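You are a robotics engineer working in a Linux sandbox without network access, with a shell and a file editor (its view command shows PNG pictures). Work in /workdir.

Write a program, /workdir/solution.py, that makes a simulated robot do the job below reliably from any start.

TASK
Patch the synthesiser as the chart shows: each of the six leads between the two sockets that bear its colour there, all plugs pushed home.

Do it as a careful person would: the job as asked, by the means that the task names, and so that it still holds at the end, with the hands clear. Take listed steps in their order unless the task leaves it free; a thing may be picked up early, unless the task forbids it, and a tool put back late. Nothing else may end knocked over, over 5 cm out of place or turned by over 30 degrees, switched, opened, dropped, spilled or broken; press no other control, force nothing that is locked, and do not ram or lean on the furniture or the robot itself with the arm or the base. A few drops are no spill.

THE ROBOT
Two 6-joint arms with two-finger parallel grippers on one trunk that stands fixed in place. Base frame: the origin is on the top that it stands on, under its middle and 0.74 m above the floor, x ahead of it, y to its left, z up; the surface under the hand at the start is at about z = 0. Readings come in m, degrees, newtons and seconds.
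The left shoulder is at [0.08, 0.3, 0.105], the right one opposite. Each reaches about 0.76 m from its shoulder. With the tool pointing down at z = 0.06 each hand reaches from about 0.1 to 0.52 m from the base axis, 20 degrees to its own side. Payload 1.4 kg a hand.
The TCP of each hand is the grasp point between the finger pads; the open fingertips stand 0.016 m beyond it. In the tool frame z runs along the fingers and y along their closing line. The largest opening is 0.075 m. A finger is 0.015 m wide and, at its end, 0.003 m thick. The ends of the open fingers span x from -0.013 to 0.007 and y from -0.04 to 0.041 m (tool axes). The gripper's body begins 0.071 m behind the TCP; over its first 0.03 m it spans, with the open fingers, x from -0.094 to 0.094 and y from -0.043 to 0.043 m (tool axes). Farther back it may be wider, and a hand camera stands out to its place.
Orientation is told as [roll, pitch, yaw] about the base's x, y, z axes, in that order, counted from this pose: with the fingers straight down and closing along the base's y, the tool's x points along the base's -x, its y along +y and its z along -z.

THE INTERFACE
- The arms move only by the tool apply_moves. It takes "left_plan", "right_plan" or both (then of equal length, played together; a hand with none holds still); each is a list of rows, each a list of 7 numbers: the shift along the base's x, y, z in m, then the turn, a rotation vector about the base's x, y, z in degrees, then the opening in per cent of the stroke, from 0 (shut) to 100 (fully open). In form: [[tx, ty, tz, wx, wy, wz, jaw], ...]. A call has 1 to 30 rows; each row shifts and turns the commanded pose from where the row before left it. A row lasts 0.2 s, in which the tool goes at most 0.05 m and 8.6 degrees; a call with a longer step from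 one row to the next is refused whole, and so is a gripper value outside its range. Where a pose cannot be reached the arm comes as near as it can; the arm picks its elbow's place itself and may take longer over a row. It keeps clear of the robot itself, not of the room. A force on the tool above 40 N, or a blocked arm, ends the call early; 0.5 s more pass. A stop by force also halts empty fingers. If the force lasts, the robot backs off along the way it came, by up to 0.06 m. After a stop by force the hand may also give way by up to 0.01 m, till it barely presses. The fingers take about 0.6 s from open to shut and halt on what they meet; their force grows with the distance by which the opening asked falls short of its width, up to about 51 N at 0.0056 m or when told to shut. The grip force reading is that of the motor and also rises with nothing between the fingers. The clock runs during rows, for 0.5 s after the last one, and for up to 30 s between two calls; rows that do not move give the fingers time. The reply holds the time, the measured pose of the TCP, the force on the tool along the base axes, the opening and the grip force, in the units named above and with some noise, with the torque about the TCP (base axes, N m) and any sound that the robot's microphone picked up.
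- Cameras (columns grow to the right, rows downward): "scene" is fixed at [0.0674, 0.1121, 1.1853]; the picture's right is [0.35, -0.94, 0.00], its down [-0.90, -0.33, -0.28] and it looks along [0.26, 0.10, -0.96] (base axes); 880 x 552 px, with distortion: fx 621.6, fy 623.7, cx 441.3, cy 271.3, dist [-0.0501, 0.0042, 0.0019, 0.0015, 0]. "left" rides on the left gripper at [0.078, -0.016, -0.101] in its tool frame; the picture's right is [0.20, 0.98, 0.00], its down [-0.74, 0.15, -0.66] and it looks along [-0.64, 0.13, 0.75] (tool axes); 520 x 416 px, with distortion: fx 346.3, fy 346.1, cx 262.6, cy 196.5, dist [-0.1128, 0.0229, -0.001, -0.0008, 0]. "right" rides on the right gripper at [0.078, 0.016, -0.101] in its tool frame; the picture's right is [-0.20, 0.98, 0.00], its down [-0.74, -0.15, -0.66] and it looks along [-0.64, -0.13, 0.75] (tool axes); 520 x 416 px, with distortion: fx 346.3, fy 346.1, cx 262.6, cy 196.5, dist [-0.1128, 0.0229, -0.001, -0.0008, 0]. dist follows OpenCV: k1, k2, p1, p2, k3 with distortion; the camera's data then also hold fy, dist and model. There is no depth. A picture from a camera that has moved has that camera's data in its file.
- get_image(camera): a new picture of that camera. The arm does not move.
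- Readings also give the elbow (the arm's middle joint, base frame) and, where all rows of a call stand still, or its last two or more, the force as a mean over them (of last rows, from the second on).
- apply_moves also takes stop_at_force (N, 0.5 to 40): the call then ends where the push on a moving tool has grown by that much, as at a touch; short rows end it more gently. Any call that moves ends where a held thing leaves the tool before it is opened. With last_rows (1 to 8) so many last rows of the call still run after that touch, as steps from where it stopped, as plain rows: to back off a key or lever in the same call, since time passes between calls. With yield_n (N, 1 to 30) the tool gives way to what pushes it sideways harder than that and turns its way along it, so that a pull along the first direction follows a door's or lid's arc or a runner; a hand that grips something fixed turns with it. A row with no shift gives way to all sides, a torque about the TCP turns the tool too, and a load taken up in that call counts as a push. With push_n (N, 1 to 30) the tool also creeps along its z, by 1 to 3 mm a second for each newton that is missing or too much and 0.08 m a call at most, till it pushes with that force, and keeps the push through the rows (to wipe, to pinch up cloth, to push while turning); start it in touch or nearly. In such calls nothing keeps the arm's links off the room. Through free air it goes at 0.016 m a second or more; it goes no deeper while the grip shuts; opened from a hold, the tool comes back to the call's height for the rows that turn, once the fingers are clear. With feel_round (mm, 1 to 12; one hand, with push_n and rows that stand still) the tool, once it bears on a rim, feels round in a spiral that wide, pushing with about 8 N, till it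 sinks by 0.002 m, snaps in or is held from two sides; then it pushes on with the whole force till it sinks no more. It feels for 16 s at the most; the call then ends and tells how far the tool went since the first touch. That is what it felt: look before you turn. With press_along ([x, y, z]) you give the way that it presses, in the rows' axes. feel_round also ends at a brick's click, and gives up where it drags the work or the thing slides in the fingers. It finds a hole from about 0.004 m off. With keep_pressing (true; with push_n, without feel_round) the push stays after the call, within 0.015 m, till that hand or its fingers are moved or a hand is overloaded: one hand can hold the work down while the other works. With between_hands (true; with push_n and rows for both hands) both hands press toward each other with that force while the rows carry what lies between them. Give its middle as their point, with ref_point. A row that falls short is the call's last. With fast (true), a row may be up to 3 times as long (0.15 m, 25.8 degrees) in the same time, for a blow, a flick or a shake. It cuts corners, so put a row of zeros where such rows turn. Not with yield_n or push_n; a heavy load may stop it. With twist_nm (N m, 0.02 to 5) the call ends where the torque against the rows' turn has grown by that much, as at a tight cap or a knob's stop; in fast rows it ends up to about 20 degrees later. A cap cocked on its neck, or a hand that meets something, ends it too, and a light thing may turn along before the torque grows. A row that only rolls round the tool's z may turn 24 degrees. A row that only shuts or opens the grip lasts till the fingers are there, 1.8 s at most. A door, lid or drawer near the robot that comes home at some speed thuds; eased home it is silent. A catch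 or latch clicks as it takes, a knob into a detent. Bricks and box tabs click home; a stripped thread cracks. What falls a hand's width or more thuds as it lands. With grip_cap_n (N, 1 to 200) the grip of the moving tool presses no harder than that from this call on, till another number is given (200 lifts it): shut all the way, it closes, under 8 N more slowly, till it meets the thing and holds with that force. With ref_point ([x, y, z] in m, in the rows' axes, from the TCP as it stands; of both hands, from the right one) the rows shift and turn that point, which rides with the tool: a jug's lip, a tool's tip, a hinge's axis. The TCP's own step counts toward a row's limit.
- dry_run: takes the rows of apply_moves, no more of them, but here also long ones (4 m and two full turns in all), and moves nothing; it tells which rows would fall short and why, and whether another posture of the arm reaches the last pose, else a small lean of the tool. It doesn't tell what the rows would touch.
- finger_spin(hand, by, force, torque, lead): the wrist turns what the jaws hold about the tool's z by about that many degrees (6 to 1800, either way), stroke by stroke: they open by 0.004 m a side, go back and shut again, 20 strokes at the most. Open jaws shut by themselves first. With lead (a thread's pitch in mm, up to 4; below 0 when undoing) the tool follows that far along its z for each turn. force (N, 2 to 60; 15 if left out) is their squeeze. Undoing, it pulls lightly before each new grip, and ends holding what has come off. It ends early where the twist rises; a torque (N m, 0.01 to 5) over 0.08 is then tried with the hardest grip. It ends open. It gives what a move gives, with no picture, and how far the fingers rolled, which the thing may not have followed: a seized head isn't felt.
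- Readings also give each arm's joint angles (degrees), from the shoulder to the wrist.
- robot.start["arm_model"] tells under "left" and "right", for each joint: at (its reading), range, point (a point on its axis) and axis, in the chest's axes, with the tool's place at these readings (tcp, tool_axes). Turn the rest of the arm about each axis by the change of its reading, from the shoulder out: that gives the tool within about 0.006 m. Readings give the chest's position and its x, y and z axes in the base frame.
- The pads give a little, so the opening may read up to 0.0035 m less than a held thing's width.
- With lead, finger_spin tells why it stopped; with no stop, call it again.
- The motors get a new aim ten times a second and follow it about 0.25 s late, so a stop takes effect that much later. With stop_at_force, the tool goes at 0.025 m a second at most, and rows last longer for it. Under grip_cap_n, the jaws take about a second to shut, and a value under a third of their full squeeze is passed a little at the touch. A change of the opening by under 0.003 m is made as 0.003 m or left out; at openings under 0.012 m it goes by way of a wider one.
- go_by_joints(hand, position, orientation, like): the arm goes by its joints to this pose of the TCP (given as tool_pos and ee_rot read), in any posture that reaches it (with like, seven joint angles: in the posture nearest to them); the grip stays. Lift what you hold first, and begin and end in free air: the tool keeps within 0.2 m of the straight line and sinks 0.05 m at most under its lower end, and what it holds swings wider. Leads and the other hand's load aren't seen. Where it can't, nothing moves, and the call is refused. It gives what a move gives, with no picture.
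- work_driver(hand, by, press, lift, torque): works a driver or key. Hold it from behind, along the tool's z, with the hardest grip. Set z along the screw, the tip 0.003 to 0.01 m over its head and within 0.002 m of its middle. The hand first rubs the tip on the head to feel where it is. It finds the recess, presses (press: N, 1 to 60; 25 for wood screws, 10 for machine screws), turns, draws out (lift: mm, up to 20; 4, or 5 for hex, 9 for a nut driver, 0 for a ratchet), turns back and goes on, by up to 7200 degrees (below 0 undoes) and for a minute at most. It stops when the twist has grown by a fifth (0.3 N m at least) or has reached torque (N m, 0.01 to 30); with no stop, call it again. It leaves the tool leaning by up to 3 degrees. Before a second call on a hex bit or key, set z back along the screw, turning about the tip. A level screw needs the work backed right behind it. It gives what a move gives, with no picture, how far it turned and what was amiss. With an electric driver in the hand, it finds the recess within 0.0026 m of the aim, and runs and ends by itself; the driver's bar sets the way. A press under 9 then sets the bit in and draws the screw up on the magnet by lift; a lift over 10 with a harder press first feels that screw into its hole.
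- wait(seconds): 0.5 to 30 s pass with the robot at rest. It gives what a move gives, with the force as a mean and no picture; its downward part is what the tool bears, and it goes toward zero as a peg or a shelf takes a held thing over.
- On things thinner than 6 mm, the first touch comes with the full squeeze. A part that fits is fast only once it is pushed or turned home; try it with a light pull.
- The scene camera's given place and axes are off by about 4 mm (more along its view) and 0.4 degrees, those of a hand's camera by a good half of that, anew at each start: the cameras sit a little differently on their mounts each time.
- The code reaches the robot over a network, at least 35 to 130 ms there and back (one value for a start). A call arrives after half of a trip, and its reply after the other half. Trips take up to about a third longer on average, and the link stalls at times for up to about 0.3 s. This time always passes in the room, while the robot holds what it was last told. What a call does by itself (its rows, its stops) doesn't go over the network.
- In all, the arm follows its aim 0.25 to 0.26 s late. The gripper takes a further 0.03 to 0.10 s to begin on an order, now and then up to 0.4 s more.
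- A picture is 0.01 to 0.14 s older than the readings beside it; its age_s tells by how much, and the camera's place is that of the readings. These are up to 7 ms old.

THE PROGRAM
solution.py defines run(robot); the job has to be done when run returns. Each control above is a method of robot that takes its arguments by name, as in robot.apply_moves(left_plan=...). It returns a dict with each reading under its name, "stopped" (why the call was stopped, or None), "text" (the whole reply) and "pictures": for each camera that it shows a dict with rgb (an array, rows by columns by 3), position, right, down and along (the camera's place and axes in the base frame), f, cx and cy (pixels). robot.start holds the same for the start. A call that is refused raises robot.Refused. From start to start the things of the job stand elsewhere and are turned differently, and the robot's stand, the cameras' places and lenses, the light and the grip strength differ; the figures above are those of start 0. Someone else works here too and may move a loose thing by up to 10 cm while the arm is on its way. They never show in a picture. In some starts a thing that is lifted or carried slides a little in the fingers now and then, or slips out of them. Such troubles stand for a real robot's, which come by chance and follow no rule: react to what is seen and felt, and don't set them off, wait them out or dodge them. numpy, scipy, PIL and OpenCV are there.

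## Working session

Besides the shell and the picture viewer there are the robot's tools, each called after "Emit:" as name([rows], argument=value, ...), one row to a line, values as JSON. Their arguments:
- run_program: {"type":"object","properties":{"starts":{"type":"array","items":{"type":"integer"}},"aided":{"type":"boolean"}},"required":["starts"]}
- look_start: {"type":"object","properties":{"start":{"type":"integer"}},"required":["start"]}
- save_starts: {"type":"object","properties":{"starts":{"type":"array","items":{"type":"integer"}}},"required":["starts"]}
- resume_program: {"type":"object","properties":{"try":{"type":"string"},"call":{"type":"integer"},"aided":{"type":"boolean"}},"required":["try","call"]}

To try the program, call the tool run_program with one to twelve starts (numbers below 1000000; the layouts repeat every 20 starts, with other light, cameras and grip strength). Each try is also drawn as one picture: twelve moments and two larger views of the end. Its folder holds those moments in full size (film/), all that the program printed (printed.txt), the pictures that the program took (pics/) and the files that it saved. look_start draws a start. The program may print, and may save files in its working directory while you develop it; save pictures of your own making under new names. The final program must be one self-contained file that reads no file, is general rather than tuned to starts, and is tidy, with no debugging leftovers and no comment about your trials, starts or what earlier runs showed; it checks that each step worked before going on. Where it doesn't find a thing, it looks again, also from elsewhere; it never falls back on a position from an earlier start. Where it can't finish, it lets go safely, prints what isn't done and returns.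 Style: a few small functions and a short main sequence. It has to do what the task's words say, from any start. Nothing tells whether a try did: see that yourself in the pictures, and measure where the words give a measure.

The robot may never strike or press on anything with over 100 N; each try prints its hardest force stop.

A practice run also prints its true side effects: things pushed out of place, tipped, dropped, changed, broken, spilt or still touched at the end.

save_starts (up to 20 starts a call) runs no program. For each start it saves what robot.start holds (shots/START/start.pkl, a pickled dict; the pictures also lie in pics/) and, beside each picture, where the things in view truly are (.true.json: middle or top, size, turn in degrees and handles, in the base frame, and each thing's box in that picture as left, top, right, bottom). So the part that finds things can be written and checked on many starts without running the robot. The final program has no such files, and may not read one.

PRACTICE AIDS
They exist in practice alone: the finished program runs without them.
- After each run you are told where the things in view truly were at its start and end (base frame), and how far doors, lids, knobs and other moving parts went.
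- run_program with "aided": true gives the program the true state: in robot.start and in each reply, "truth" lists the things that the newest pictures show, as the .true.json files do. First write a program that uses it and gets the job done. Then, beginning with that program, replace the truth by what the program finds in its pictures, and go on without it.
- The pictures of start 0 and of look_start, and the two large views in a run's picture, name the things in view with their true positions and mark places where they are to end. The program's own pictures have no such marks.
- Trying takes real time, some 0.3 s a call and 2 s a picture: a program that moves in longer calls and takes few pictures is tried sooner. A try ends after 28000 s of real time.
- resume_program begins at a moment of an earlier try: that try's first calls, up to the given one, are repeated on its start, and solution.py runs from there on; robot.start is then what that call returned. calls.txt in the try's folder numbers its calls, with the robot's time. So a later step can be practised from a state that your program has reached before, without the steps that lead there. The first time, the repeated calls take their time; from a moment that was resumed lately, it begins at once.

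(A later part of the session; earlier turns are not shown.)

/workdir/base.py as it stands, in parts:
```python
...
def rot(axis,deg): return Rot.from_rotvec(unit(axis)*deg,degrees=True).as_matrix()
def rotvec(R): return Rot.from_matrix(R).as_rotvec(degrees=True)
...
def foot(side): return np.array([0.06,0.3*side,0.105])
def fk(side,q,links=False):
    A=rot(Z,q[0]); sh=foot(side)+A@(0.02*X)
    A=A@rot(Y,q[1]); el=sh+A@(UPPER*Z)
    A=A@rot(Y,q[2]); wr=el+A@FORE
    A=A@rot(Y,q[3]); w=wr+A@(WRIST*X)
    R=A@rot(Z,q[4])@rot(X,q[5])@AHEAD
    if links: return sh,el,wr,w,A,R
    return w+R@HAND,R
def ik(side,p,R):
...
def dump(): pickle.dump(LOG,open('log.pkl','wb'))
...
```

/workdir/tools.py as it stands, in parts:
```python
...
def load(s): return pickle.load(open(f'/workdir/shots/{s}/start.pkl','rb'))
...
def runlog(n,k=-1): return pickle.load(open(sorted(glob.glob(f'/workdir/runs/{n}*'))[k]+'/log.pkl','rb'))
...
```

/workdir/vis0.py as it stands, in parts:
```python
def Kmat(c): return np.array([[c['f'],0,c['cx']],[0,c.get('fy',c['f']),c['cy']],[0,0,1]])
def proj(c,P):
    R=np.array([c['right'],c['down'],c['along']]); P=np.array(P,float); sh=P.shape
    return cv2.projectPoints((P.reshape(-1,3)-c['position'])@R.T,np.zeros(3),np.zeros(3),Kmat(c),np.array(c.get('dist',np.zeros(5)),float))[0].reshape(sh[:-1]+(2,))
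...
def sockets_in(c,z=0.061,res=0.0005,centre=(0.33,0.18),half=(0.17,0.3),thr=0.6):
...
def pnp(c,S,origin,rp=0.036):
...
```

```bash
cd /workdir && cat vis0.py && cat e7.py && cat tools.py && cat mk.sh && cat sh.py
```

```text
def Kmat(c): return np.array([[c['f'],0,c['cx']],[0,c.get('fy',c['f']),c['cy']],[0,0,1]])
def proj(c,P):
    R=np.array([c['right'],c['down'],c['along']]); P=np.array(P,float); sh=P.shape
    return cv2.projectPoints((P.reshape(-1,3)-c['position'])@R.T,np.zeros(3),np.zeros(3),Kmat(c),np.array(c.get('dist',np.zeros(5)),float))[0].reshape(sh[:-1]+(2,))
def plane(c,o,u,v,ur,vr,res):
    U,V=np.meshgrid(np.arange(*ur,res),np.arange(*vr,res))
    m=proj(c,o+U[...,None]*u+V[...,None]*v).astype(np.float32)
    return cv2.remap(c['rgb'],m[...,0],m[...,1],cv2.INTER_CUBIC)
def socket_template(res):
    r=np.hypot(*np.mgrid[-0.0075:0.00751:res,-0.0075:0.00751:res])
    t=1-0.9/(1+np.exp((r-0.0026)/0.0003))-0.45*np.exp(-((r-0.0055)/0.0006)**2)
    return t.astype(np.float32)
def sockets_in(c,z=0.061,res=0.0005,centre=(0.33,0.18),half=(0.17,0.3),thr=0.6):
    o=np.array([*centre,z]); im=plane(c,o,X,Y,(-half[0],half[0]),(-half[1],half[1]),res)
    g=cv2.cvtColor(im,cv2.COLOR_RGB2GRAY).astype(np.float32)
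    t=socket_template(res); s=cv2.matchTemplate(g,t,cv2.TM_CCOEFF_NORMED); h=t.shape[0]//2
    pk=np.argwhere((s>thr)&(s==cv2.dilate(s,np.ones((15,15)))))
    out=[]
    for i,j in pk:
        if not(0<i<s.shape[0]-1 and 0<j<s.shape[1]-1) or g[i:i+2*h,j:j+2*h].std()<5: continue
        di=(s[i-1,j]-s[i+1,j])/(2*(s[i-1,j]-2*s[i,j]+s[i+1,j])); dj=(s[i,j-1]-s[i,j+1])/(2*(s[i,j-1]-2*s[i,j]+s[i,j+1]))
        out.append([*(o+X*((j+dj+h)*res-half[0])+Y*((i+di+h)*res-half[1])),s[i,j]])
    return np.array(out)
def gridpts(rp=0.036): return np.array([[(1-r)*rp,(2.5-c)*0.046,0] for c in range(6) for r in range(3)])
def pnp(c,S,origin,rp=0.036):
    Gp=gridpts(rp); W=Gp+origin
    best=None
    for yaw in range(-9,10,3):
        Wr=Gp@rot(Z,yaw).T+origin
        for s in S:
            i=np.argmin(np.linalg.norm(Wr-s[:3],axis=1))
            D=np.linalg.norm((Wr-Wr[i]+s[:3])[:,None]-S[None,:,:3],axis=2)
            sc=np.exp(-(D.min(1)/0.006)**2).sum()
            if best is None or sc>best[0]: best=(sc,D)
    D=best[1]; ok=D.min(1)<0.014
    px=proj(c,S[D.argmin(1)[ok],:3])
    Rc=np.array([c['right'],c['down'],c['along']])
    rv=cv2.Rodrigues(Rc)[0]; tv=(Rc@(origin-c['position'])).reshape(3,1)
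    _,rv,tv=cv2.solvePnP(Gp[ok],px,Kmat(c),np.array(c['dist']),rv,tv,True)
    e=cv2.projectPoints(Gp[ok],rv,tv,Kmat(c),np.array(c['dist']))[0][:,0]-px
    Rm=cv2.Rodrigues(rv)[0]
    return Rm.T,(-Rm.T@tv).ravel(),np.sqrt((e**2).mean()),ok.sum()
def run(robot):
    L,R=Arm(robot,'left'),Arm(robot,'right'); A=(L,R)
    rng=np.random.default_rng(1)
    O=np.array([0.34,0.16,0.061])
    for arm in A:
        arm.jaw=30; mp,mR=mount(robot,arm.name); P=[]
        while len(P)<22:
            q=rng.uniform(LOW+6,HIGH-6); q[0]=rng.uniform(-70,70)
            p,Rt=fk(arm.side,q)
            if not(0.13<p[2]<0.3 and 0.2<p[0]<0.38 and margin(q)>6 and Rt[2,2]<-0.5 and q[1]>-25 and q[2]<45): continue
            c=p+Rt@mp; d=(Rt@mR).T@(O-c); body=p+Rt@[-0.09,0,-0.06]
            if c[2]>0.17 and body[2]>0.15 and body[0]<0.45 and 0.12<d[2]<0.42 and abs(d[0]/d[2])<0.4 and -0.45<d[1]/d[2]<-0.1: P.append((q,p,Rt))
        P.sort(key=lambda t:t[0][5])
        home=arm.cp.copy(),arm.cR.copy()
        arm.joint([0.3,0.3*arm.side,0.22],ori(0,-25,0))
        for q,p,Rt in P:
            arm.joint(p,Rt); snap(robot,arm.name,A)
        arm.joint([0.25,0.45*arm.side,0.22],ori(0,-25,30*arm.side))
    dump()
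import pickle, json, numpy as np, cv2
def load(s): return pickle.load(open(f'/workdir/shots/{s}/start.pkl','rb'))
def save(name, rgb): cv2.imwrite(f'/workdir/tmp/{name}.png', np.ascontiguousarray(rgb[...,::-1]))
def grid(ims, cols):
    h=max(i.shape[0] for i in ims); w=max(i.shape[1] for i in ims)
    rows=(len(ims)+cols-1)//cols
    out=np.zeros((rows*h,cols*w,3),np.uint8)
    for k,i in enumerate(ims):
        if i.ndim==2: i=np.dstack([i]*3)
        out[k//cols*h:k//cols*h+i.shape[0], k%cols*w:k%cols*w+i.shape[1]]=i
    return out
def rd(path): return cv2.imread(path)[...,::-1].copy()
def sheet(paths, cols, name, scale=1.0):
    ims=[]
    for p in paths:
        im=rd(p)
        if scale!=1: im=cv2.resize(im,None,fx=scale,fy=scale,interpolation=cv2.INTER_AREA if scale<1 else cv2.INTER_CUBIC)
        cv2.putText(im,p.split('/')[-1][:-4],(4,16),0,0.55,(255,0,0),2); ims.append(im)
    save(name,grid(ims,cols))
import glob
def runlog(n,k=-1): return pickle.load(open(sorted(glob.glob(f'/workdir/runs/{n}*'))[k]+'/log.pkl','rb'))
def Kmat(c): return np.array([[c['f'],0,c['cx']],[0,c.get('fy',c['f']),c['cy']],[0,0,1]])
def proj(c,P):
    R=np.array([c['right'],c['down'],c['along']]); P=np.array(P,float); sh=P.shape
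    return cv2.projectPoints((P.reshape(-1,3)-c['position'])@R.T,np.zeros(3),np.zeros(3),Kmat(c),np.array(c.get('dist',np.zeros(5)),float))[0].reshape(sh[:-1]+(2,))
def plane(c,o,u,v,ur,vr,res):
    U,V=np.meshgrid(np.arange(*ur,res),np.arange(*vr,res))
    m=proj(c,o+U[...,None]*u+V[...,None]*v).astype(np.float32)
    return cv2.remap(c['rgb'],m[...,0],m[...,1],cv2.INTER_CUBIC)
#!/bin/bash
cd /workdir; cat base.py "$@" > solution.py; python3 -c "import solution"
import sys,glob
from tools import *
# sh.py rundir pattern cols scale [from to]
run=sorted(glob.glob(f'/workdir/runs/{sys.argv[1]}*'))[-1]
ps=sorted(glob.glob(f'{run}/{sys.argv[2]}'))
if len(sys.argv)>5: ps=ps[int(sys.argv[5]):int(sys.argv[6])]
sheet(ps,int(sys.argv[3]),'s',float(sys.argv[4])); print(len(ps))
```

View /workdir/start0/pics/000_scene.png

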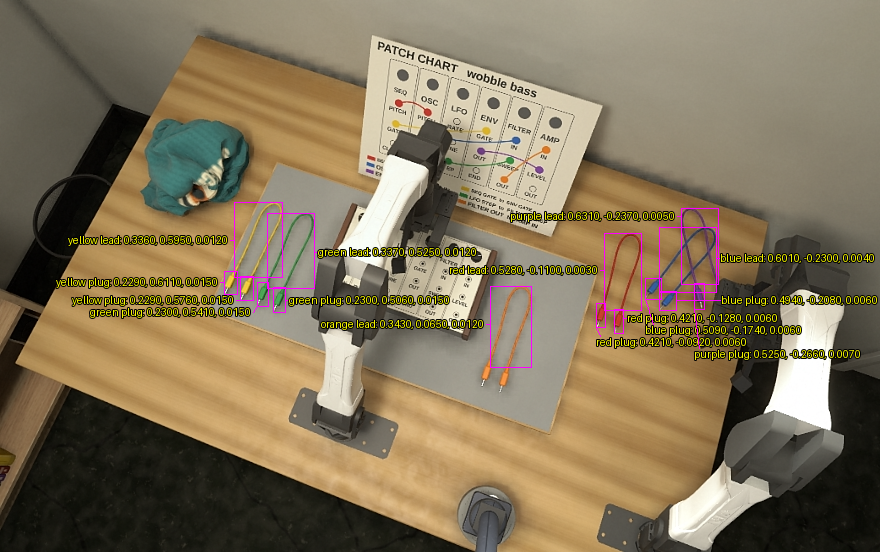

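```bash
cd /workdir && ls runs && python3 sh.py 010_start19 'pics/*.png' 8 0.4 && python3 -c "
from tools import *
L=runlog('010',0)
print(len(L)); print(L[0]['pic'].keys()); print(L[0]['truth']); print(L[0]['arms'])
s=load(19); print(s.keys()); print(s['arm_model'])
"; cat shots/19/pics/*left*.true.json | head -100
```

```text
002_start0
003_start19
004_start18
005_start18
006_start18
007_start18
008_start18
009_start18
010_start14
010_start19
010_start8
47
44
dict_keys(['position', 'right', 'down', 'along', 'f', 'cx', 'cy', 'fy', 'dist', 'model', 'age_s', 'rgb'])
None
{'left': {'p': array([0.3012, 0.1301, 0.175 ]), 'R': array([[-0.30766688, -0.67123914,  0.67437313],
       [-0.84530781,  0.51819001,  0.13013003],
       [-0.43680179, -0.53001617, -0.72683359]]), 'q': array([ -47.3,  -20.7,   27.8,   56.4,   35.7, -100. ]), 'cp': array([0.30067172, 0.1298671 , 0.17469363]), 'cR': array([[-0.30316744, -0.66930722,  0.6783195 ],
       [-0.84574503,  0.51697435,  0.13210929],
       [-0.43909549, -0.53363411, -0.72279305]]), 'w': 0.0224}, 'right': {'p': array([ 0.4004, -0.2969,  0.1167]), 'R': array([[-0.99959034, -0.01725379, -0.02283531],
       [-0.01744791,  0.99981308,  0.00832927],
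       [ 0.02268733,  0.00872429, -0.99970454]]), 'q': array([  0.4,  26.6, -16.2,  81. ,   0.5,  -0.6]), 'cp': array([ 0.4004, -0.2969,  0.1167]), 'cR': array([[-0.99959034, -0.01725379, -0.02283531],
       [-0.01744791,  0.99981308,  0.00832927],
       [ 0.02268733,  0.00872429, -0.99970454]]), 'w': 0.075}}
dict_keys(['stopped', 'text', 'time', 'left_tool_pos', 'left_ee_rot', 'left_ft_force', 'left_ft_torque', 'left_grip_width', 'left_grip_force', 'left_joint angles', 'left_elbow', 'right_tool_pos', 'right_ee_rot', 'right_ft_force', 'right_ft_torque', 'right_grip_width', 'right_grip_force', 'right_joint angles', 'right_elbow', 'chest position', 'chest axes', 'pictures', 'arm_model'])
{'left': {'at': [0.37, 25.6, 0.0, 76.26, 79.02, 89.77, 0.44], 'range': [[-148.0, 173.0], [-88.0, 118.0], [0.0, 0.0], [2.0, 175.0], [-88.0, 88.0], [2.0, 178.0], [-118.0, 118.0]], 'point': [[0.06, 0.3, -0.0409], [0.08, 0.2998, 0.0], [0.08, 0.2998, 0.0], [0.1941, 0.2991, 0.2381], [0.4461, 0.2975, 0.2465], [0.4845, 0.2973, 0.1719], [0.4445, 0.2974, 0.1372]], 'axis': [[0.0, 0.0, -1.0], [0.0064, 1.0, 0.0], [0.0, 0.0, 0.0], [0.0064, 1.0, 0.0], [0.0064, 1.0, 0.0], [0.9999, -0.0064, -0.0151], [0.0152, 0.0039, 0.9999]], 'slides': [False, False, False, False, False, False, False], 'tcp': [0.3985, 0.2968, 0.0069], 'tool_axes': [[-0.9999, -0.0013, 0.0152], [-0.0013, 1.0, -0.0039], [-0.0152, -0.0039, -0.9999]]}, 'right': {'at': [0.41, 26.58, 0.0, 73.55, 81.62, 89.67, 0.41], 'range': [[-148.0, 173.0], [-88.0, 118.0], [0.0, 0.0], [2.0, 175.0], [-88.0, 88.0], [2.0, 178.0], [-118.0, 118.0]], 'point': [[0.06, -0.3, -0.0409], [0.08, -0.2998, 0.0], [0.08, -0.2998, 0.0], [0.1981, -0.299, 0.2361], [0.4498, -0.2972, 0.2521], [0.4871, -0.297, 0.1769], [0.4465, -0.2971, 0.1429]], 'axis': [[0.0, 0.0, 1.0], [-0.0071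, 1.0, 0.0], [0.0, 0.0, 0.0], [-0.0071, 1.0, 0.0], [-0.0071, 1.0, 0.0], [-0.9995, -0.0071, 0.0304], [-0.0305, 0.0056, -0.9995]], 'slides': [False, False, False, False, False, False, False], 'tcp': [0.3985, -0.2963, 0.0133], 'tool_axes': [[-0.9995, 0.0001, 0.0305], [0.0002, 1.0, 0.0056], [-0.0305, 0.0056, -0.9995]]}}
{"time_s": 0.0, "things": [{"name": "red lead", "centre": [0.539, -0.264, 0.003], "corners": [[0.454, -0.278, 0.006], [0.61, -0.279, 0.002], [0.611, -0.254, 0.002], [0.456, -0.243, 0.006]], "top_z": 0.006}, {"name": "red plug", "centre": [0.433, -0.242, 0.006], "size": [0.012, 0.012, 0.05], "yaw": 88.0, "tilt": 90, "foot_top_z": [0.0, 0.012]}, {"name": "red plug", "centre": [0.431, -0.277, 0.006], "size": [0.012, 0.012, 0.05], "yaw": 88.0, "tilt": 90, "foot_top_z": [0.0, 0.012]}, {"name": "yellow lead", "centre": [0.322, 0.444, 0.012], "corners": [[0.237, 0.46, 0.015], [0.238, 0.425, 0.015], [0.393, 0.433, 0.011], [0.393, 0.457, 0.011]], "top_z": 0.015, "box": [458, -31, 546, 126]}, {"name": "yellow plug", "centre": [0.214, 0.46, 0.015], "size": [0.012, 0.012, 0.05], "yaw": 91.0, "tilt": 90, "foot_top_z": [0.009, 0.021]}, {"name": "yellow plug", "centre": [0.215, 0.425, 0.015], "size": [0.012, 0.012, 0.05], "yaw": 91.0, "tilt": 90, "foot_top_z": [0.009, 0.021]}, {"name": "blue lead", "centre": [0.636, -0.316, 0.003], "corners": [[0.551, -0.304, 0.006], [0.554, -0.339, 0.006], [0.708, -0.323, 0.002], [0.707, -0.298, 0.002]], "top_z": 0.006}, {"name": "blue plug", "centre": [0.528, -0.306, 0.006], "size": [0.012, 0.012, 0.05], "yaw": 94.0, "tilt": 90, "foot_top_z": [0.0, 0.012]}, {"name": "blue plug", "centre": [0.531, -0.341, 0.006], "size": [0.012, 0.012, 0.05], "yaw": 94.0, "tilt": 90, "foot_top_z": [0.0, 0.012]}, {"name": "green lead", "centre": [0.323, 0.374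, 0.012], "corners": [[0.238, 0.39, 0.015], [0.239, 0.355, 0.015], [0.395, 0.363, 0.011], [0.394, 0.387, 0.011]], "top_z": 0.015, "box": [360, -37, 481, 112]}, {"name": "green plug", "centre": [0.215, 0.39, 0.015], "size": [0.012, 0.012, 0.05], "yaw": 91.0, "tilt": 90, "foot_top_z": [0.009, 0.021]}, {"name": "green plug", "centre": [0.216, 0.355, 0.015], "size": [0.012, 0.012, 0.05], "yaw": 91.0, "tilt": 90, "foot_top_z": [0.009, 0.021]}, {"name": "purple lead", "centre": [0.483, -0.408, 0.003], "corners": [[0.398, -0.42, 0.006], [0.553, -0.425, 0.002], [0.555, -0.401, 0.002], [0.4, -0.385, 0.006]], "top_z": 0.006}, {"name": "purple plug", "centre": [0.377, -0.383, 0.006], "size": [0.012, 0.012, 0.05], "yaw": 86.0, "tilt": 90, "foot_top_z": [0.0, 0.012]}, {"name": "purple plug", "centre": [0.375, -0.418, 0.006], "size": [0.012, 0.012, 0.05], "yaw": 86.0, "tilt": 90, "foot_top_z": [0.0, 0.012]}, {"name": "orange lead", "centre": [0.33, -0.086, 0.012], "corners": [[0.246, -0.07, 0.015], [0.246, -0.105, 0.015], [0.402, -0.097, 0.011], [0.401, -0.073, 0.011]], "top_z": 0.015}]}
```

```bash
cd /workdir && cat > cal1.py <<'EOF'
exec(open('base.py').read()); exec(open('vis0.py').read())
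from tools import *
import pickle
out={}
for k,s in enumerate([14,19,8]):
    L=runlog('010',k)
    tj=json.load(open(glob.glob(f'shots/{s}/pics/*left*.true.json')[0]))['things']
    yp=max([t['centre'] for t in tj if t['name']=='yellow plug'],key=lambda c:c[1])
    O=np.array([yp[0]+0.1135,yp[1]-0.327,0.061])
    D=[]
    for e in L:
        c=e['pic']; S=sockets_in(c)
        if len(S)<6: print('few',len(S)); continue
        Rm,pc,res,n=pnp(c,S,O)
        a=e['arms'][e['cam']]
        Rc=np.column_stack([c['right'],c['down'],c['along']])
        print(s,e['cam'],n,round(res,2),((pc+O-c['position'])*1000).round(1),rotvec(Rm@Rc.T).round(1),a['q'].round())
        D.append(dict(cam=e['cam'],R=Rm,p=pc,res=res,n=n,Rc=Rc,pc=np.array(c['position']),a=a,O=O))
    out[s]=D
pickle.dump(out,open('tmp/cal.pkl','wb'))
EOF
python3 cal1.py
```

```text
14 left 12 0.04 [-8.8  0.  -4.9] [ 2.  -0.7 -1.7] [ -47.  -21.   28.   56.   36. -100.]
14 left 13 0.07 [-9.8 -0.4 -4. ] [ 1.5 -0.7 -2.2] [ -47.   -6.   11.   79.   28. -100.]
14 left 11 0.06 [-9.  -3.2 -3.1] [ 1.1 -0.7 -1.8] [  9. -12.  10.  74. -23. -93.]
14 left 13 0.03 [-7.3 -1.4 -3.6] [ 1.3 -0.8 -1.3] [  3. -24.  18.  70. -34. -86.]
14 left 11 0.04 [-9.5 -3.5 -2.8] [ 0.9 -1.6 -2.1] [ 11. -14.  31.  76. -43. -82.]
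14 left 10 0.03 [-8.2 -2.3 -3.3] [ 0.9 -0.8 -1.8] [ 28. -21.  22.  78. -41. -79.]
14 left 12 0.11 [-9.4 -1.  -3. ] [ 1.1 -0.7 -2.2] [-25.   3.   8.  75.   2. -78.]
14 left 12 0.1 [-9.4 -2.1 -4. ] [ 1.2 -0.9 -1.9] [-10.  -9.   9.  67. -19. -76.]
14 left 12 0.07 [-7.3 -3.9 -3.4] [ 1.1 -1.1 -1.6] [ 21. -10.  32.  58. -57. -67.]
14 left 15 0.06 [-8.6  0.5 -5.2] [ 1.4 -1.1 -2.1] [-50.  13. -12.  81.  10. -57.]
14 left 13 0.07 [-6.1  1.5 -2.3] [ 1.7 -0.6 -1.9] [-55.   4.  11.  72.  40. -36.]
14 left 10 0.07 [-7.4  1.1 -3.2] [ 1.7 -0.9 -2.1] [-40.  -8.  22.  51.  17. -30.]
14 left 11 0.04 [-5.4  0.8 -1.8] [ 1.8 -0.9 -1.8] [-61. -11.  18.  80.  48. -28.]
14 left 12 0.05 [-6.7  0.4 -3.9] [ 1.4 -1.2 -1.8] [-13. -13.   6.  73. -29. -15.]
14 left 12 0.05 [-5.4  0.1 -1.8] [ 1.4 -0.9 -2. ] [-56.  -3.   9.  81.  30. -10.]
14 left 9 0.03 [-5.  -1.4 -0.1] [ 1.7 -0.9 -1.8] [-63. -11.  19.  80.  41.  17.]
14 left 15 0.09 [-4.4  0.7 -3.8] [ 1.1 -1.4 -2. ] [ 19.  -1.  15.  82. -52.  22.]
14 left 16 0.05 [-4.2  0.7 -0.2] [ 1.3 -0.5 -1.7] [-13. -23.  14.  74.   0.  42.]
14 left 17 0.05 [-2.6  0.8 -1.4] [ 0.9 -0.7 -2.3] [ 11.   0.   7.  79. -25.  42.]
14 left 9 0.04 [-3.9 -0.8  1. ] [ 1.5 -0.8 -1.9] [-33.  -7.  19.  59.   5.  47.]
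14 left 17 0.05 [-3.2  0.1  0.8] [ 1.3 -0.4 -2.1] [  2. -11.   5.  80. -10.  59.]
14 left 8 0.09 [-5.8 -7.   1.5] [ 1.2 -0.7 -2.2] [-47.  17.  -4.  80.  20.  89.]
14 right 10 0.05 [-12.6 -12.8 -17.3] [ 0.   7.5 -4.5] [  24.  -11.   18.   44.   39. -100.]
14 right 13 0.03 [ -3.5  32.9 -19. ] [-0.5  6.  -4. ] [ 53. -20.  23.  34.   5. -93.]
14 right 8 0.04 [ -8.4  31.1 -11.9] [-1.1  4.5 -5.5] [ 52. -13.  24.  51.   3. -87.]
14 right 7 0.04 [-5.7 26.4 -9.9] [-2.5  4.8 -5.9] [ 54.  23. -14.  54.  12. -80.]
14 right 11 1.51 [-22.6  28.8 -16.1] [-0.4  1.6 -7.3] [ 63.   3. -11.  72.  -4. -60.]
14 right 15 0.03 [-11.3  36.6  -6.5] [-0.9  4.9 -5.3] [ 49.   7. -21.  70.   4. -48.]
14 right 5 3.41 [ 25.4 -35.9 -32.7] [ 1.6 -3.   7.1] [ 61. -14.  17.  50.  -1. -31.]
14 right 8 0.04 [-7.6 42.   7.2] [-2.   7.7 -3.8] [31. 12.  5. 40. 49. -4.]
14 right 9 0.05 [-4.  40.8 -1.1] [-0.8  4.1 -6. ] [ 53.  28. -22.  59.  -6.  -3.]
14 right 3 0.0 [  45.2 -114.9   12.1] [-0.6 -0.1  8.6] [30. -6. 31. 35. 51. 14.]
14 right 8 0.93 [-29.    0.5 -18.8] [ 0.6  1.4 -7.2] [ 61. -23.  23.  50.  -9.  31.]
14 right 13 2.4 [-17.7 -16.4 -20.6] [ 2.9  3.  -3.4] [29.  0. -0. 54. 45. 32.]
14 right 5 3.83 [  -8.6 -143.    14.6] [-1.7 -1.8  3.4] [ 44. -12.  33.  22.  27.  37.]
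14 right 8 1.31 [ 35.4 -19.4 -35.6] [ 3.5  2.9 -2.6] [ 42. -17.  12.  57.  25.  53.]
14 right 12 0.05 [11.3  0.5  4. ] [-3.6  6.8 -4.2] [ 39.  42. -37.  63.  49.  57.]
14 right 11 0.05 [ 9.3 44.3  3.2] [-1.9  7.3 -4. ] [41.  7. 12. 26. 38. 60.]
14 right 8 0.05 [12.9 -4.7 -4.8] [-0.2  2.8 -5.7] [ 63.  40. -40.  68. -23.  78.]
14 right 8 0.03 [15.4 45.2 -4.5] [-3.4  5.3 -5.6] [ 46.  25. -11.  61.  29.  85.]
14 right 12 0.03 [15.7 -3.9 -4.1] [-1.6  5.1 -5.5] [ 52.  42. -50.  67.  10.  88.]
14 right 9 0.04 [13.8 43.6 -5.9] [-1.5  5.2 -5.3] [56. -8.  7. 54.  6. 99.]
14 right 12 0.06 [15.3 -5.4 -6.6] [-1.5  6.8 -4.8] [ 32.  27. -39.  75.  37. 102.]
14 right 6 0.02 [16.3 -5.3 -6.9] [-2.1  3.7 -6.4] [ 54.  26. -23.  72.   4. 102.]
19 left 9 0.05 [ -4.3   3.  -12. ] [ 4.3  0.7 -2.8] [ -48.  -21.   28.   56.   36. -100.]
19 left 10 0.05 [-6.   3.4 -8.9] [ 3.4  0.9 -3.4] [ -48.   -6.   12.   80.   29. -100.]
19 left 9 0.04 [-4.3 -9.  -7.4] [ 2.   0.3 -3.3] [  9. -12.   9.  74. -23. -93.]
19 left 12 0.03 [-2.6 -4.7 -7.6] [ 1.9 -0.3 -2.5] [  3. -24.  19.  69. -34. -86.]
19 left 10 0.06 [-4.3 -6.6 -4.6] [ 0.9 -1.1 -3.1] [ 10. -13.  31.  75. -43. -82.]
19 left 9 0.05 [-1.6 -6.9 -5.1] [ 1.1 -0.2 -3. ] [ 27. -21.  23.  77. -41. -80.]
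19 left 9 0.09 [-6.5  0.1 -6.7] [ 2.   0.8 -3.6] [-25.   3.   8.  75.   2. -79.]
19 left 10 0.04 [-5.1 -4.5 -8.2] [ 2.2  0.1 -3.3] [-11.  -9.   9.  67. -19. -76.]
19 left 11 0.05 [-0.5 -7.  -4.8] [ 1.2 -0.7 -2.4] [ 20. -10.  32.  57. -57. -68.]
19 left 16 0.07 [-5.1  4.  -7.7] [ 3.   0.1 -3.7] [-50.  12. -12.  81.  10. -56.]
19 left 13 0.09 [-1.2  6.1 -2.4] [ 4.   1.1 -3.2] [-56.   4.  10.  73.  41. -36.]
19 left 13 0.2 [-4.3  4.7 -5.9] [ 3.7  0.2 -3.4] [-41.  -8.  21.  51.  17. -29.]
19 left 10 0.06 [ 0.1  5.  -0.4] [ 4.3  0.8 -3. ] [-61. -11.  18.  81.  48. -28.]
19 left 15 0.08 [-2.7 -0.4 -4.9] [ 2.2 -0.3 -3.1] [-13. -13.   6.  73. -28. -14.]
19 left 15 0.05 [ 1.   3.7 -0.6] [ 3.5  0.6 -3.2] [-56.  -3.   9.  81.  30.  -9.]
19 left 9 0.06 [1.8 0.4 1.5] [ 4.2  0.3 -3.1] [-64. -11.  19.  80.  41.  16.]
19 left 13 0.05 [-0.1 -2.1 -2.6] [ 0.9 -1.  -3. ] [ 18.  -1.  14.  82. -52.  22.]
19 left 12 0.05 [ 1.2  0.8 -0.4] [ 2.4  1.1 -3.4] [-13. -23.  14.  75.  -0.  42.]
19 left 18 1.77 [-3.  -1.2  0.5] [ 1.2 -0.  -3.1] [ 11.  -0.   8.  78. -25.  42.]
19 left 10 0.05 [ 1.7  0.6 -0.2] [ 3.   0.6 -3.4] [-33.  -8.  20.  59.   5.  47.]
19 left 15 0.04 [ 1.9 -0.8 -0.2] [ 1.7  1.1 -3.6] [  2. -11.   5.  79. -10.  59.]
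19 left 6 0.06 [ 2.  -6.2 -2. ] [ 3.1  1.2 -3.4] [-47.  17.  -4.  80.  20.  90.]
19 right 11 0.03 [-5.8 42.5 -7.3] [-1.5  1.2 -0.3] [  24.  -12.   18.   44.   38. -100.]
19 right 8 0.02 [-1.1 44.5 -6.2] [-3.1  0.6 -0. ] [ 53. -20.  24.  33.   5. -93.]
19 right 9 0.1 [-3.  43.4 -3.8] [-2.6  0.9  0.5] [ 52. -12.  23.  51.   3. -86.]
19 right 9 0.05 [ 0.5 -6.2 -5.2] [-2.7  0.6  0.1] [ 53.  23. -14.  55.  13. -81.]
19 right 12 0.03 [-1.8 42.9 -2.9] [-2.9  0.5  0.3] [ 63.   4. -12.  72.  -4. -60.]
19 right 11 0.02 [-4.6 41.7 -2.9] [-2.6  0.9  0.4] [ 49.   7. -21.  71.   4. -48.]
19 right 12 1.89 [  6.2  26.1 -12.1] [0.2 1.3 2.1] [ 61. -15.  16.  50.  -1. -31.]
19 right 7 0.05 [-7.3 -3.6 -4.2] [-1.6  0.7 -0.2] [31. 12.  4. 40. 49. -4.]
19 right 8 0.09 [-4.1 -7.3 -3.4] [-2.7  0.8  0.2] [ 53.  28. -22.  60.  -5.  -3.]
19 right 5 0.02 [28.4 44.9 -2.3] [-1.6  1.  -0.2] [30. -7. 32. 36. 51. 14.]
19 right 9 2.92 [ 17.  -52.  -12.1] [1.9 2.1 7.5] [ 61. -23.  23.  50.  -9.  30.]
19 right 16 0.05 [-8.5  0.3 -3.9] [-1.7  0.7 -0.2] [29.  0. -1. 54. 45. 32.]
19 right 9 4.01 [ 14.5 -38.7 -16.8] [3.1 1.2 7.8] [ 44. -12.  33.  21.  27.  37.]
19 right 14 1.35 [-15.7  -6.8 -22.6] [-0.2 -1.6 -0.2] [ 42. -17.  12.  57.  25.  52.]
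19 right 13 0.05 [-2.8 -0.6 -4.4] [-1.9  0.7 -0.2] [ 39.  43. -37.  63.  49.  56.]
19 right 12 0.05 [-3.9 -0.6 -7.4] [-2.2  0.5 -0.5] [41.  7. 12. 25. 38. 60.]
19 right 11 0.06 [ -0.9  -5.1 -12.6] [-3.5  0.9  0. ] [ 63.  40. -40.  67. -23.  79.]
19 right 12 0.05 [-3.8  1.  -7.1] [-2.3  0.7  0.3] [ 46.  25. -11.  61.  29.  85.]
19 right 15 0.05 [ -1.4  -1.4 -11.3] [-2.9  0.6 -0. ] [ 52.  43. -52.  68.  10.  88.]
19 right 11 0.03 [ -4.3   2.7 -11.5] [-3.1  0.4 -0. ] [57. -8.  7. 54.  6. 99.]
19 right 11 0.03 [-2.9  2.6 -6.5] [-1.9  1.2  0. ] [ 32.  27. -39.  75.  37. 102.]
19 right 9 0.12 [ -2.7  -0.5 -10.4] [-2.8  0.9  0.1] [ 54.  26. -22.  71.   4. 102.]
8 left 9 0.03 [ 11.  -27.6  -6.6] [0.8 0.6 2.5] [ -47.  -21.   28.   56.   36. -100.]
8 left 9 0.06 [ 10.4 -27.3  -5.9] [ 1.8 -0.3  2.5] [ -47.   -6.   11.   80.   28. -100.]
8 left 7 0.04 [ 11.5 -32.4  -8.3] [-0.3  4.   2.7] [  9. -12.   9.  74. -23. -92.]
8 left 11 0.04 [14.5 14.  -7. ] [-0.2  4.7  2.7] [  3. -23.  18.  69. -34. -86.]
8 left 8 0.04 [13.2 11.6 -9. ] [0.5 4.7 1.5] [ 11. -13.  30.  76. -43. -81.]
8 left 8 0.05 [14.9 15.2 -8.4] [-1.9  4.9  1.9] [ 27. -21.  22.  78. -41. -80.]
8 left 9 0.08 [ 10.3 -31.9  -6.2] [2.3 1.9 3.1] [-25.   3.   8.  75.   2. -78.]
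8 left 8 0.05 [ 10.6 -35.4  -6.6] [1.2 3.6 2.7] [-11.  -8.   9.  68. -19. -76.]
8 left 9 0.04 [17.4 10.5 -4. ] [-0.9  5.7  1.2] [ 21. -10.  32.  58. -57. -67.]
8 left 18 0.08 [  8.1 -33.6  -5.3] [2.6 0.5 3.1] [-50.  12. -12.  81.  10. -57.]
8 left 10 0.13 [  7.  -31.4  -4. ] [ 1.4 -1.2  2.2] [-55.   4.  10.  73.  41. -36.]
8 left 10 0.07 [ 4.5 11.4 -3.3] [1.3 1.2 2.7] [-40.  -8.  21.  51.  17. -29.]
8 left 8 0.06 [ 7.7 14.9 -3.4] [ 0.9 -1.4  1.7] [-62. -11.  18.  81.  48. -28.]
8 left 14 0.07 [  3.9 -38.6   1.6] [1.5 4.  2.6] [-13. -13.   6.  73. -28. -14.]
8 left 15 0.05 [  4.1 -33.   -2.7] [ 1.7 -0.9  2.5] [-56.  -2.   8.  81.  30. -10.]
8 left 11 0.16 [  3.  -31.4  -2.2] [ 1.2 -1.2  2.1] [-63. -11.  19.  80.  41.  17.]
8 left 12 0.04 [  7.6 -40.    7.7] [0.1 5.3 1.2] [ 18.  -1.  14.  82. -52.  22.]
8 left 17 0.05 [ -2.6 -37.1  -2.1] [0.4 2.4 3.2] [-13. -23.  14.  74.   0.  41.]
8 left 16 0.05 [  1.6 -41.9   4.5] [0.6 4.  2.5] [ 11.   0.   7.  79. -24.  42.]
8 left 10 0.06 [ -3.  -33.3  -1.6] [1.5 1.6 3.1] [-33.  -8.  20.  59.   5.  47.]
8 left 15 0.04 [-2.7  5.8 -0.7] [0.3 3.1 2.9] [  3. -10.   4.  80. -10.  60.]
8 left 7 0.06 [ -0.9 -28.8  -0. ] [ 2.1 -0.4  2.6] [-47.  16.  -4.  80.  20.  90.]
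8 right 10 1.66 [ -6.5 -55.  -30.1] [ 2.4 -0.4 -0.5] [  24.  -12.   18.   44.   39. -100.]
8 right 5 0.84 [  3.6 -29.7 -42.7] [ 4.7 -1.2  0.6] [ 54. -21.  24.  33.   4. -92.]
8 right 6 1.24 [ 11.1 -50.8 -54.1] [4.  1.2 2.7] [ 52. -13.  24.  50.   2. -86.]
8 right 6 0.05 [17.6  4.7 -5.2] [-4.7  1.4  2.9] [ 53.  23. -15.  55.  13. -80.]
8 right 7 1.78 [ 33.7 -74.6 -37. ] [4.2 3.7 4.6] [ 64.   3. -11.  72.  -4. -60.]
8 right 8 1.49 [  12.9 -113.5  -37.5] [2.4 1.5 2.9] [ 49.   7. -20.  70.   4. -48.]
8 right 7 2.73 [ -55.9 -191.7  -23.2] [ 1.4 -0.6 -0. ] [ 62. -14.  17.  49.  -2. -31.]
8 right 6 1.38 [ 15.5 -95.8 -22.2] [1.7 1.9 2.4] [32. 12.  5. 40. 48. -4.]
8 right 9 3.52 [ 23.4 -65.6 -17.5] [1.9 2.3 6.2] [ 53.  28. -23.  60.  -5.  -3.]
8 right 5 1.24 [ 26.1 -53.8 -23.9] [2.3 1.1 5.7] [30. -6. 31. 35. 51. 14.]
8 right 6 1.34 [ -51.  -146.7   13.8] [0.3 2.7 7.9] [ 61. -23.  23.  51.  -9.  31.]
8 right 11 0.08 [ 7.5  4.4 -6.3] [-2.5  1.   1.9] [29.  0. -1. 54. 45. 32.]
8 right 5 1.43 [ 10.9  -7.  -39. ] [ 4.4 -1.3  0.1] [ 44. -10.  32.  22.  27.  36.]
8 right 6 0.04 [ 42.1   3.5 -10.7] [-3.8  0.8  2.4] [ 42. -16.  11.  57.  25.  53.]
8 right 11 0.04 [ 9.5  5.5 -6.3] [-2.5  0.9  1.9] [ 39.  42. -36.  62.  49.  57.]
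8 right 10 0.04 [  9.8   3.5 -12.2] [-3.5  0.5  1.6] [41.  6. 13. 26. 37. 61.]
8 right 8 0.11 [  7.4  -4.5 -16.7] [-6.6  1.5  2.8] [ 63.  39. -40.  68. -23.  79.]
8 right 10 0.04 [ 7.1  6.1 -8.1] [-3.2  1.3  2.7] [ 46.  25. -11.  62.  29.  85.]
8 right 11 0.05 [  7.3   3.2 -16.1] [-4.9  0.9  2.6] [ 52.  41. -48.  65.  10.  88.]
8 right 10 0.04 [  5.2   6.5 -18.8] [-5.4  0.2  2.5] [57. -8.  7. 54.  6. 99.]
8 right 11 0.05 [  8.1  12.  -10.2] [-2.9  1.4  2.2] [ 32.  27. -39.  75.  37. 101.]
8 right 8 0.05 [  5.4   4.2 -13.3] [-4.6  1.6  2.9] [ 53.  26. -23.  72.   4. 102.]
```

View /workdir/tmp/s.png

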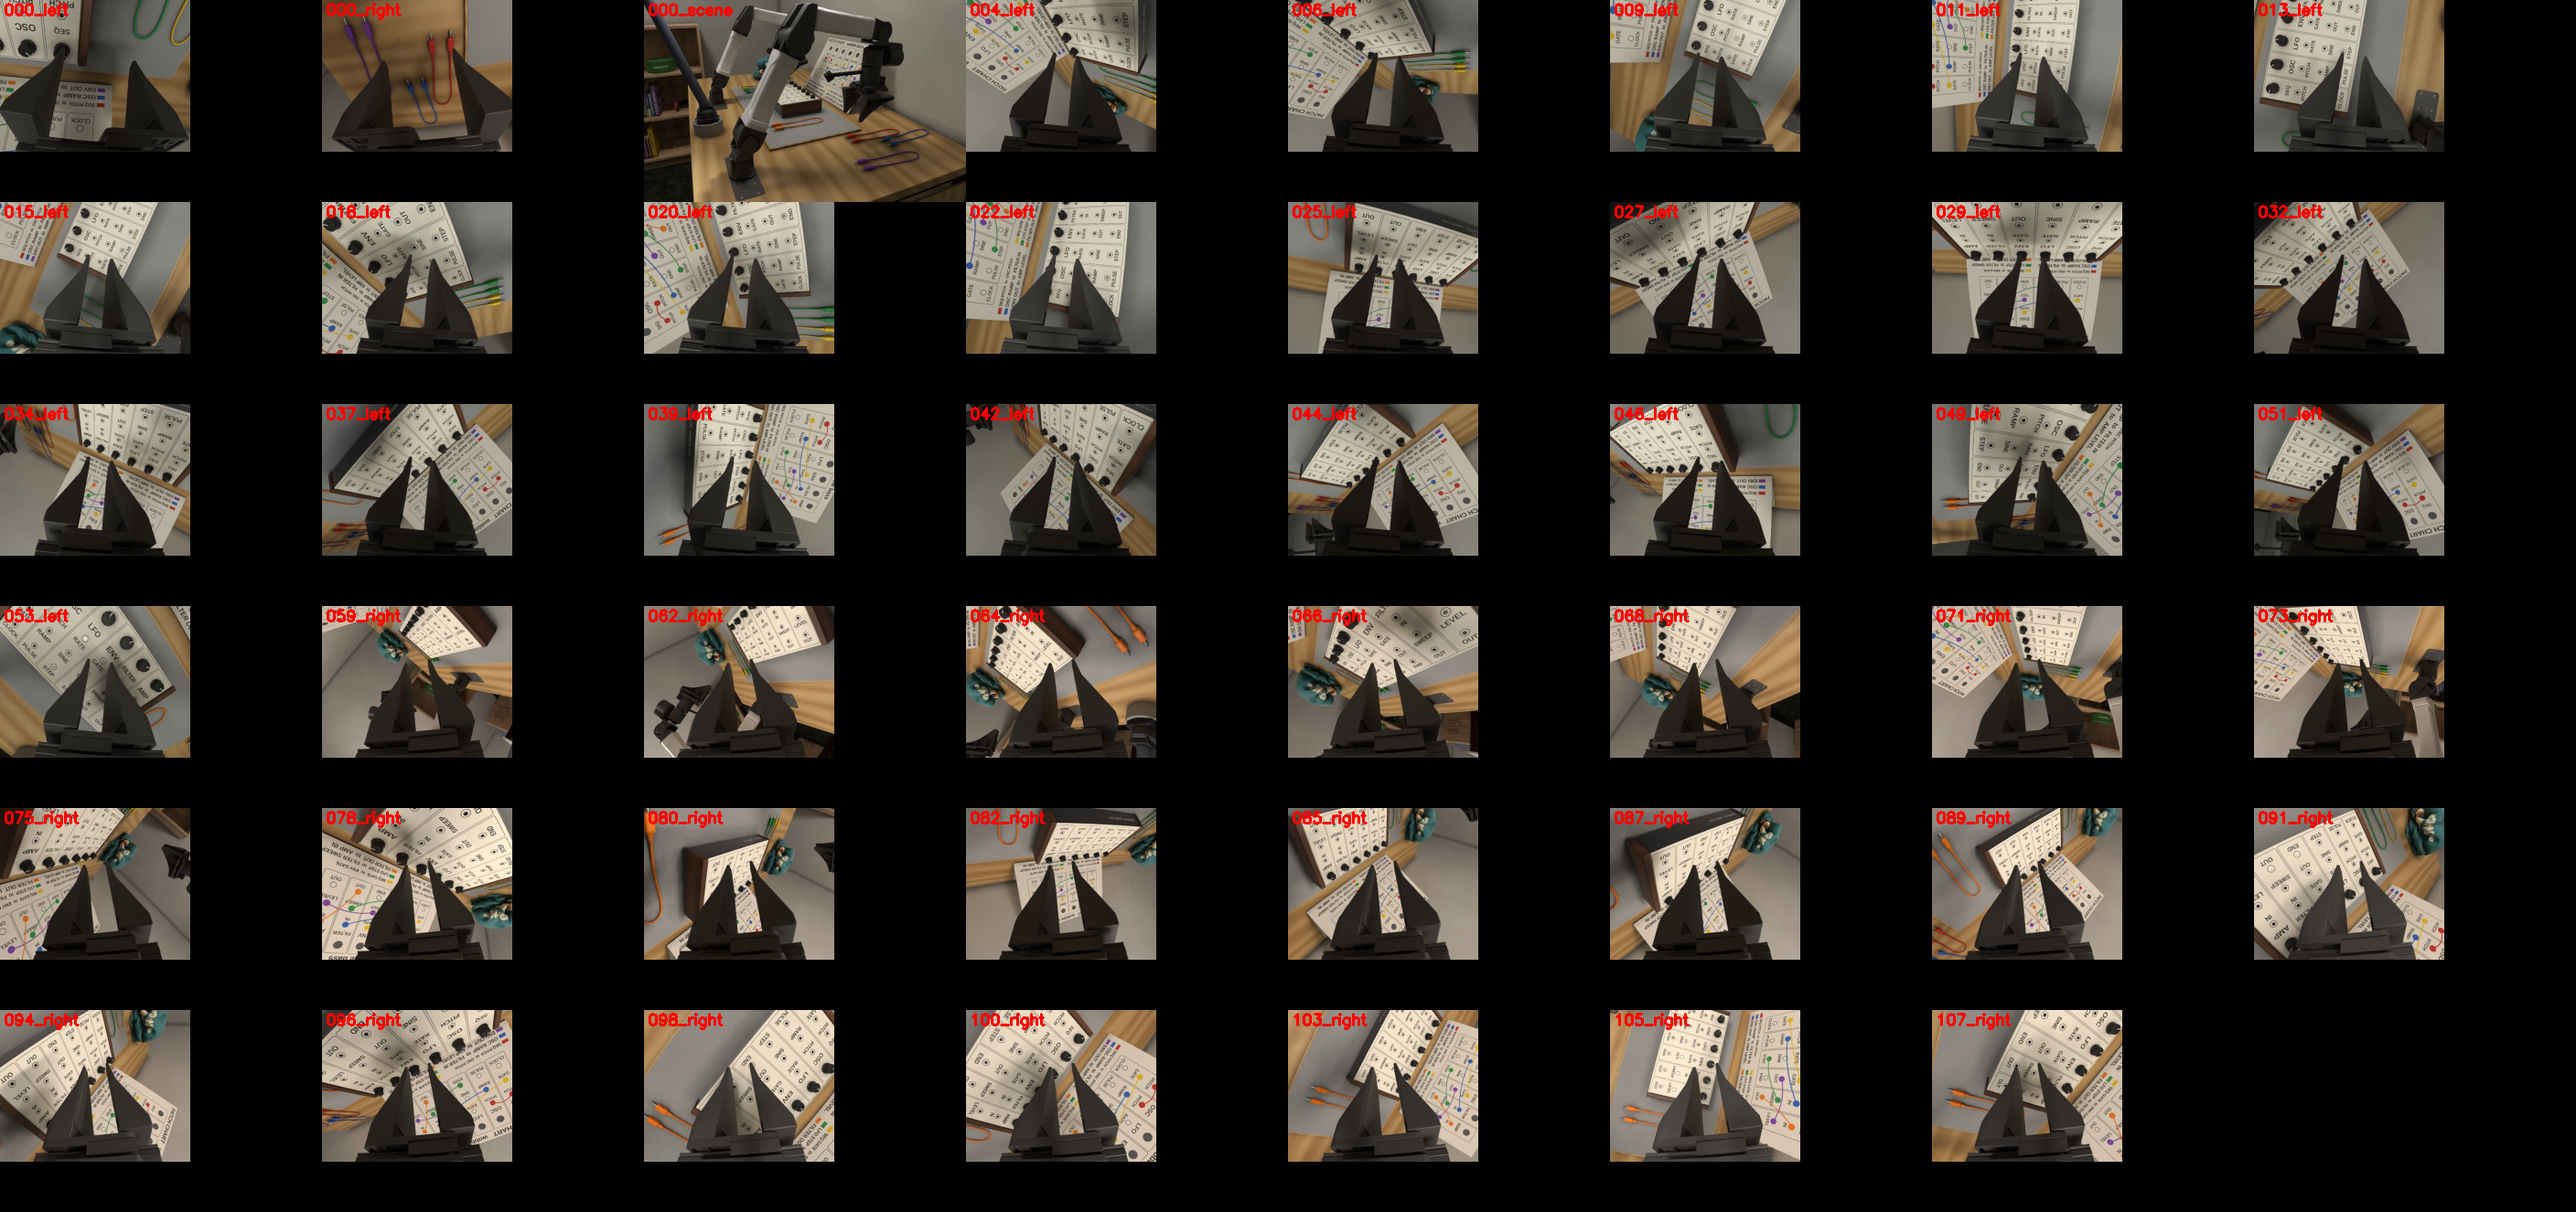

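```bash
cd /workdir && cat > cal2.py <<'EOF'
exec(open('base.py').read()); exec(open('vis0.py').read())
from tools import *
import pickle
def lattice(S):
    best={}
    P=S[:,:2]
    for seed in range(len(P)):
        got={seed:(0,0)}; todo=[seed]
        while todo:
            i=todo.pop(); a=got[i]
            for d in ((1,0),(-1,0),(0,1),(0,-1)):
                e=np.linalg.norm((P-P[i]-np.array(d)*[-0.036,-0.046][::1])/[0.036,0.046],axis=1); j=e.argmin()
                b=(a[0]+d[0],a[1]+d[1])
                if e[j]<0.3 and j not in got and b not in got.values(): got[j]=b; todo.append(j)
        if len(got)>len(best): best=got
    return best
out={}
for k,s in enumerate([14,19,8]):
    L=runlog('010',k)
    tj=json.load(open(glob.glob(f'shots/{s}/pics/*left*.true.json')[0]))['things']
    yp=max([t['centre'] for t in tj if t['name']=='yellow plug'],key=lambda c:c[1])
    O=np.array([yp[0]+0.1135,yp[1]-0.327,0.061])
    D=[]
    for e in L:
        c=e['pic']; S=sockets_in(c)
        if len(S)<6: continue
        g=lattice(S)
        if len(g)<6: continue
        idx=list(g); rc=np.array([g[i] for i in idx]); rc-=rc.min(0)
        if rc[:,0].max()>2 or rc[:,1].max()>5 or min(rc.max(0))==0: print('bad'); continue
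        px=proj(c,S[idx,:3]); Rc=np.array([c['right'],c['down'],c['along']])
        G=np.column_stack([(1-rc[:,0])*0.036,(2.5-rc[:,1])*0.046,0*rc[:,0]])
        rv=cv2.Rodrigues(Rc)[0]; tv=(Rc@(O-c['position'])).reshape(3,1)
        _,rv,tv=cv2.solvePnP(G,px,Kmat(c),np.array(c['dist']),rv,tv,True)
        er=cv2.projectPoints(G,rv,tv,Kmat(c),np.array(c['dist']))[0][:,0]-px; res=np.sqrt((er**2).mean())
        if res>0.2: continue
        Rm=cv2.Rodrigues(rv)[0]; pc=(-Rm.T@tv).ravel()
        sh=[np.array([-i*0.036,-j*0.046,0]) for i in range(3-rc[:,0].max()) for j in range(6-rc[:,1].max())]
        pc=min((pc+d for d in sh),key=lambda p:np.linalg.norm(p+O-c['position']))
        D.append(dict(cam=e['cam'],R=Rm.T,p=pc,res=res,n=len(g),Rc=Rc.T,pc=np.array(c['position']),a=e['arms'][e['cam']],O=O))
    out[s]=D; print(s,sum(d['cam']=='left' for d in D),sum(d['cam']=='right' for d in D))
pickle.dump(out,open('tmp/cal.pkl','wb'))
EOF
python3 cal2.py
cat > cal3.py <<'EOF'
exec(open('base.py').read())
import pickle
out=pickle.load(open('tmp/cal.pkl','rb'))
def rv(w): return Rot.from_rotvec(w,degrees=True).as_matrix()
def grav(side,q):
    sh,el,wr,w,A,R=fk(side,q,True); h=w+R@np.array([0.01,0,0.07]); ax=rot(Z,q[0])@Y
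    T=lambda o,ax,ms:sum(m*np.cross(p-o,-Z*9.8)@ax for m,p in ms)
    hand=[(1.0,h)]
    return np.array([0,T(sh,ax,[(1.2,(sh+el)/2),(0.4,el),(0.8,(el+wr)/2),(0.4,wr),(0.4,w)]+hand),T(el,ax,[(0.8,(el+wr)/2),(0.4,wr),(0.4,w)]+hand),T(wr,ax,[(0.4,w)]+hand),T(w,A@Z,hand),T(w,R@Z,hand)])
def model(d,x,use):
    side=1 if d['cam']=='left' else -1; a=d['a']; q=ik(side,a['p'],a['R'])
    mp=a['R'].T@(d['pc']-a['p']); mR=a['R'].T@d['Rc']
    dq=x[:6]*use[0]+x[12:18]*grav(side,q)*use[3]+x[18:24]*(q-[0,10,0,60,0,0])/100*use[4]
    p,R=fk(side,q+dq)
    B=rv(x[24:27]*use[5]); p=B@(p-foot(side))+foot(side)+x[27:30]/1000*use[6]; R=B@R
    return p+R@(mp+x[9:12]/1000*use[2]),R@rv(x[6:9]*use[1])@mR
import sys
for use in ([1,1,1,0,0,0,0],[1,1,1,1,0,0,0],[1,1,1,1,1,0,0],[1,1,1,1,1,1,1]):
  print('USE',use)
  for s,D in out.items():
    def res(x,raw=False):
        o=[]
        O=D[0]['O']+[x[60]/1000,x[61]/1000,0]; W=rot(Z,x[62])
        for d in D:
            p,R=model(d,x[:30] if d['cam']=='left' else x[30:60],use)
            dR=rotvec(W@d['R']@R.T)
            tip=np.array([0,-0.017,0.135])
            o.append(np.r_[(O+W@(d['p']+d['R']@tip)-p-R@tip)*1000,dR*3])
        if raw: return np.array(o)
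        pr=np.r_[[3]*6,[0.5]*3,[2]*3,[1]*6,[1]*6,[0.5]*3,[2]*3]
        return np.r_[np.ravel(o),x[:30]/pr*.7,x[30:60]/pr*.7]
    f=least_squares(res,np.zeros(63),loss='soft_l1',f_scale=2); o=res(f.x,True); isl=np.array([d['cam']=='left' for d in D])
    for nm,m,x in (('L',isl,f.x[:30]),('R',~isl,f.x[30:60])):
        print(s,nm,'rms',np.sqrt((o[m]**2).mean(0)).round(2),'dq',x[:6].round(1),'cR',x[6:9].round(1),'cp',x[9:12].round(1),*(['g',x[12:18].round(2)] if use[3] else []),*(['sc',x[18:24].round(1)] if use[4] else []),*(['B',x[24:30].round(1)] if use[5] else []))
    print('  panel',f.x[60:].round(1))
EOF
time python3 cal3.py
```

```text
bad
14 22 17
19 21 22
8 20 18
Still running in the background as job /tmp/bash_jobs.1000/fe3fc0778308 (pid 1911).
```

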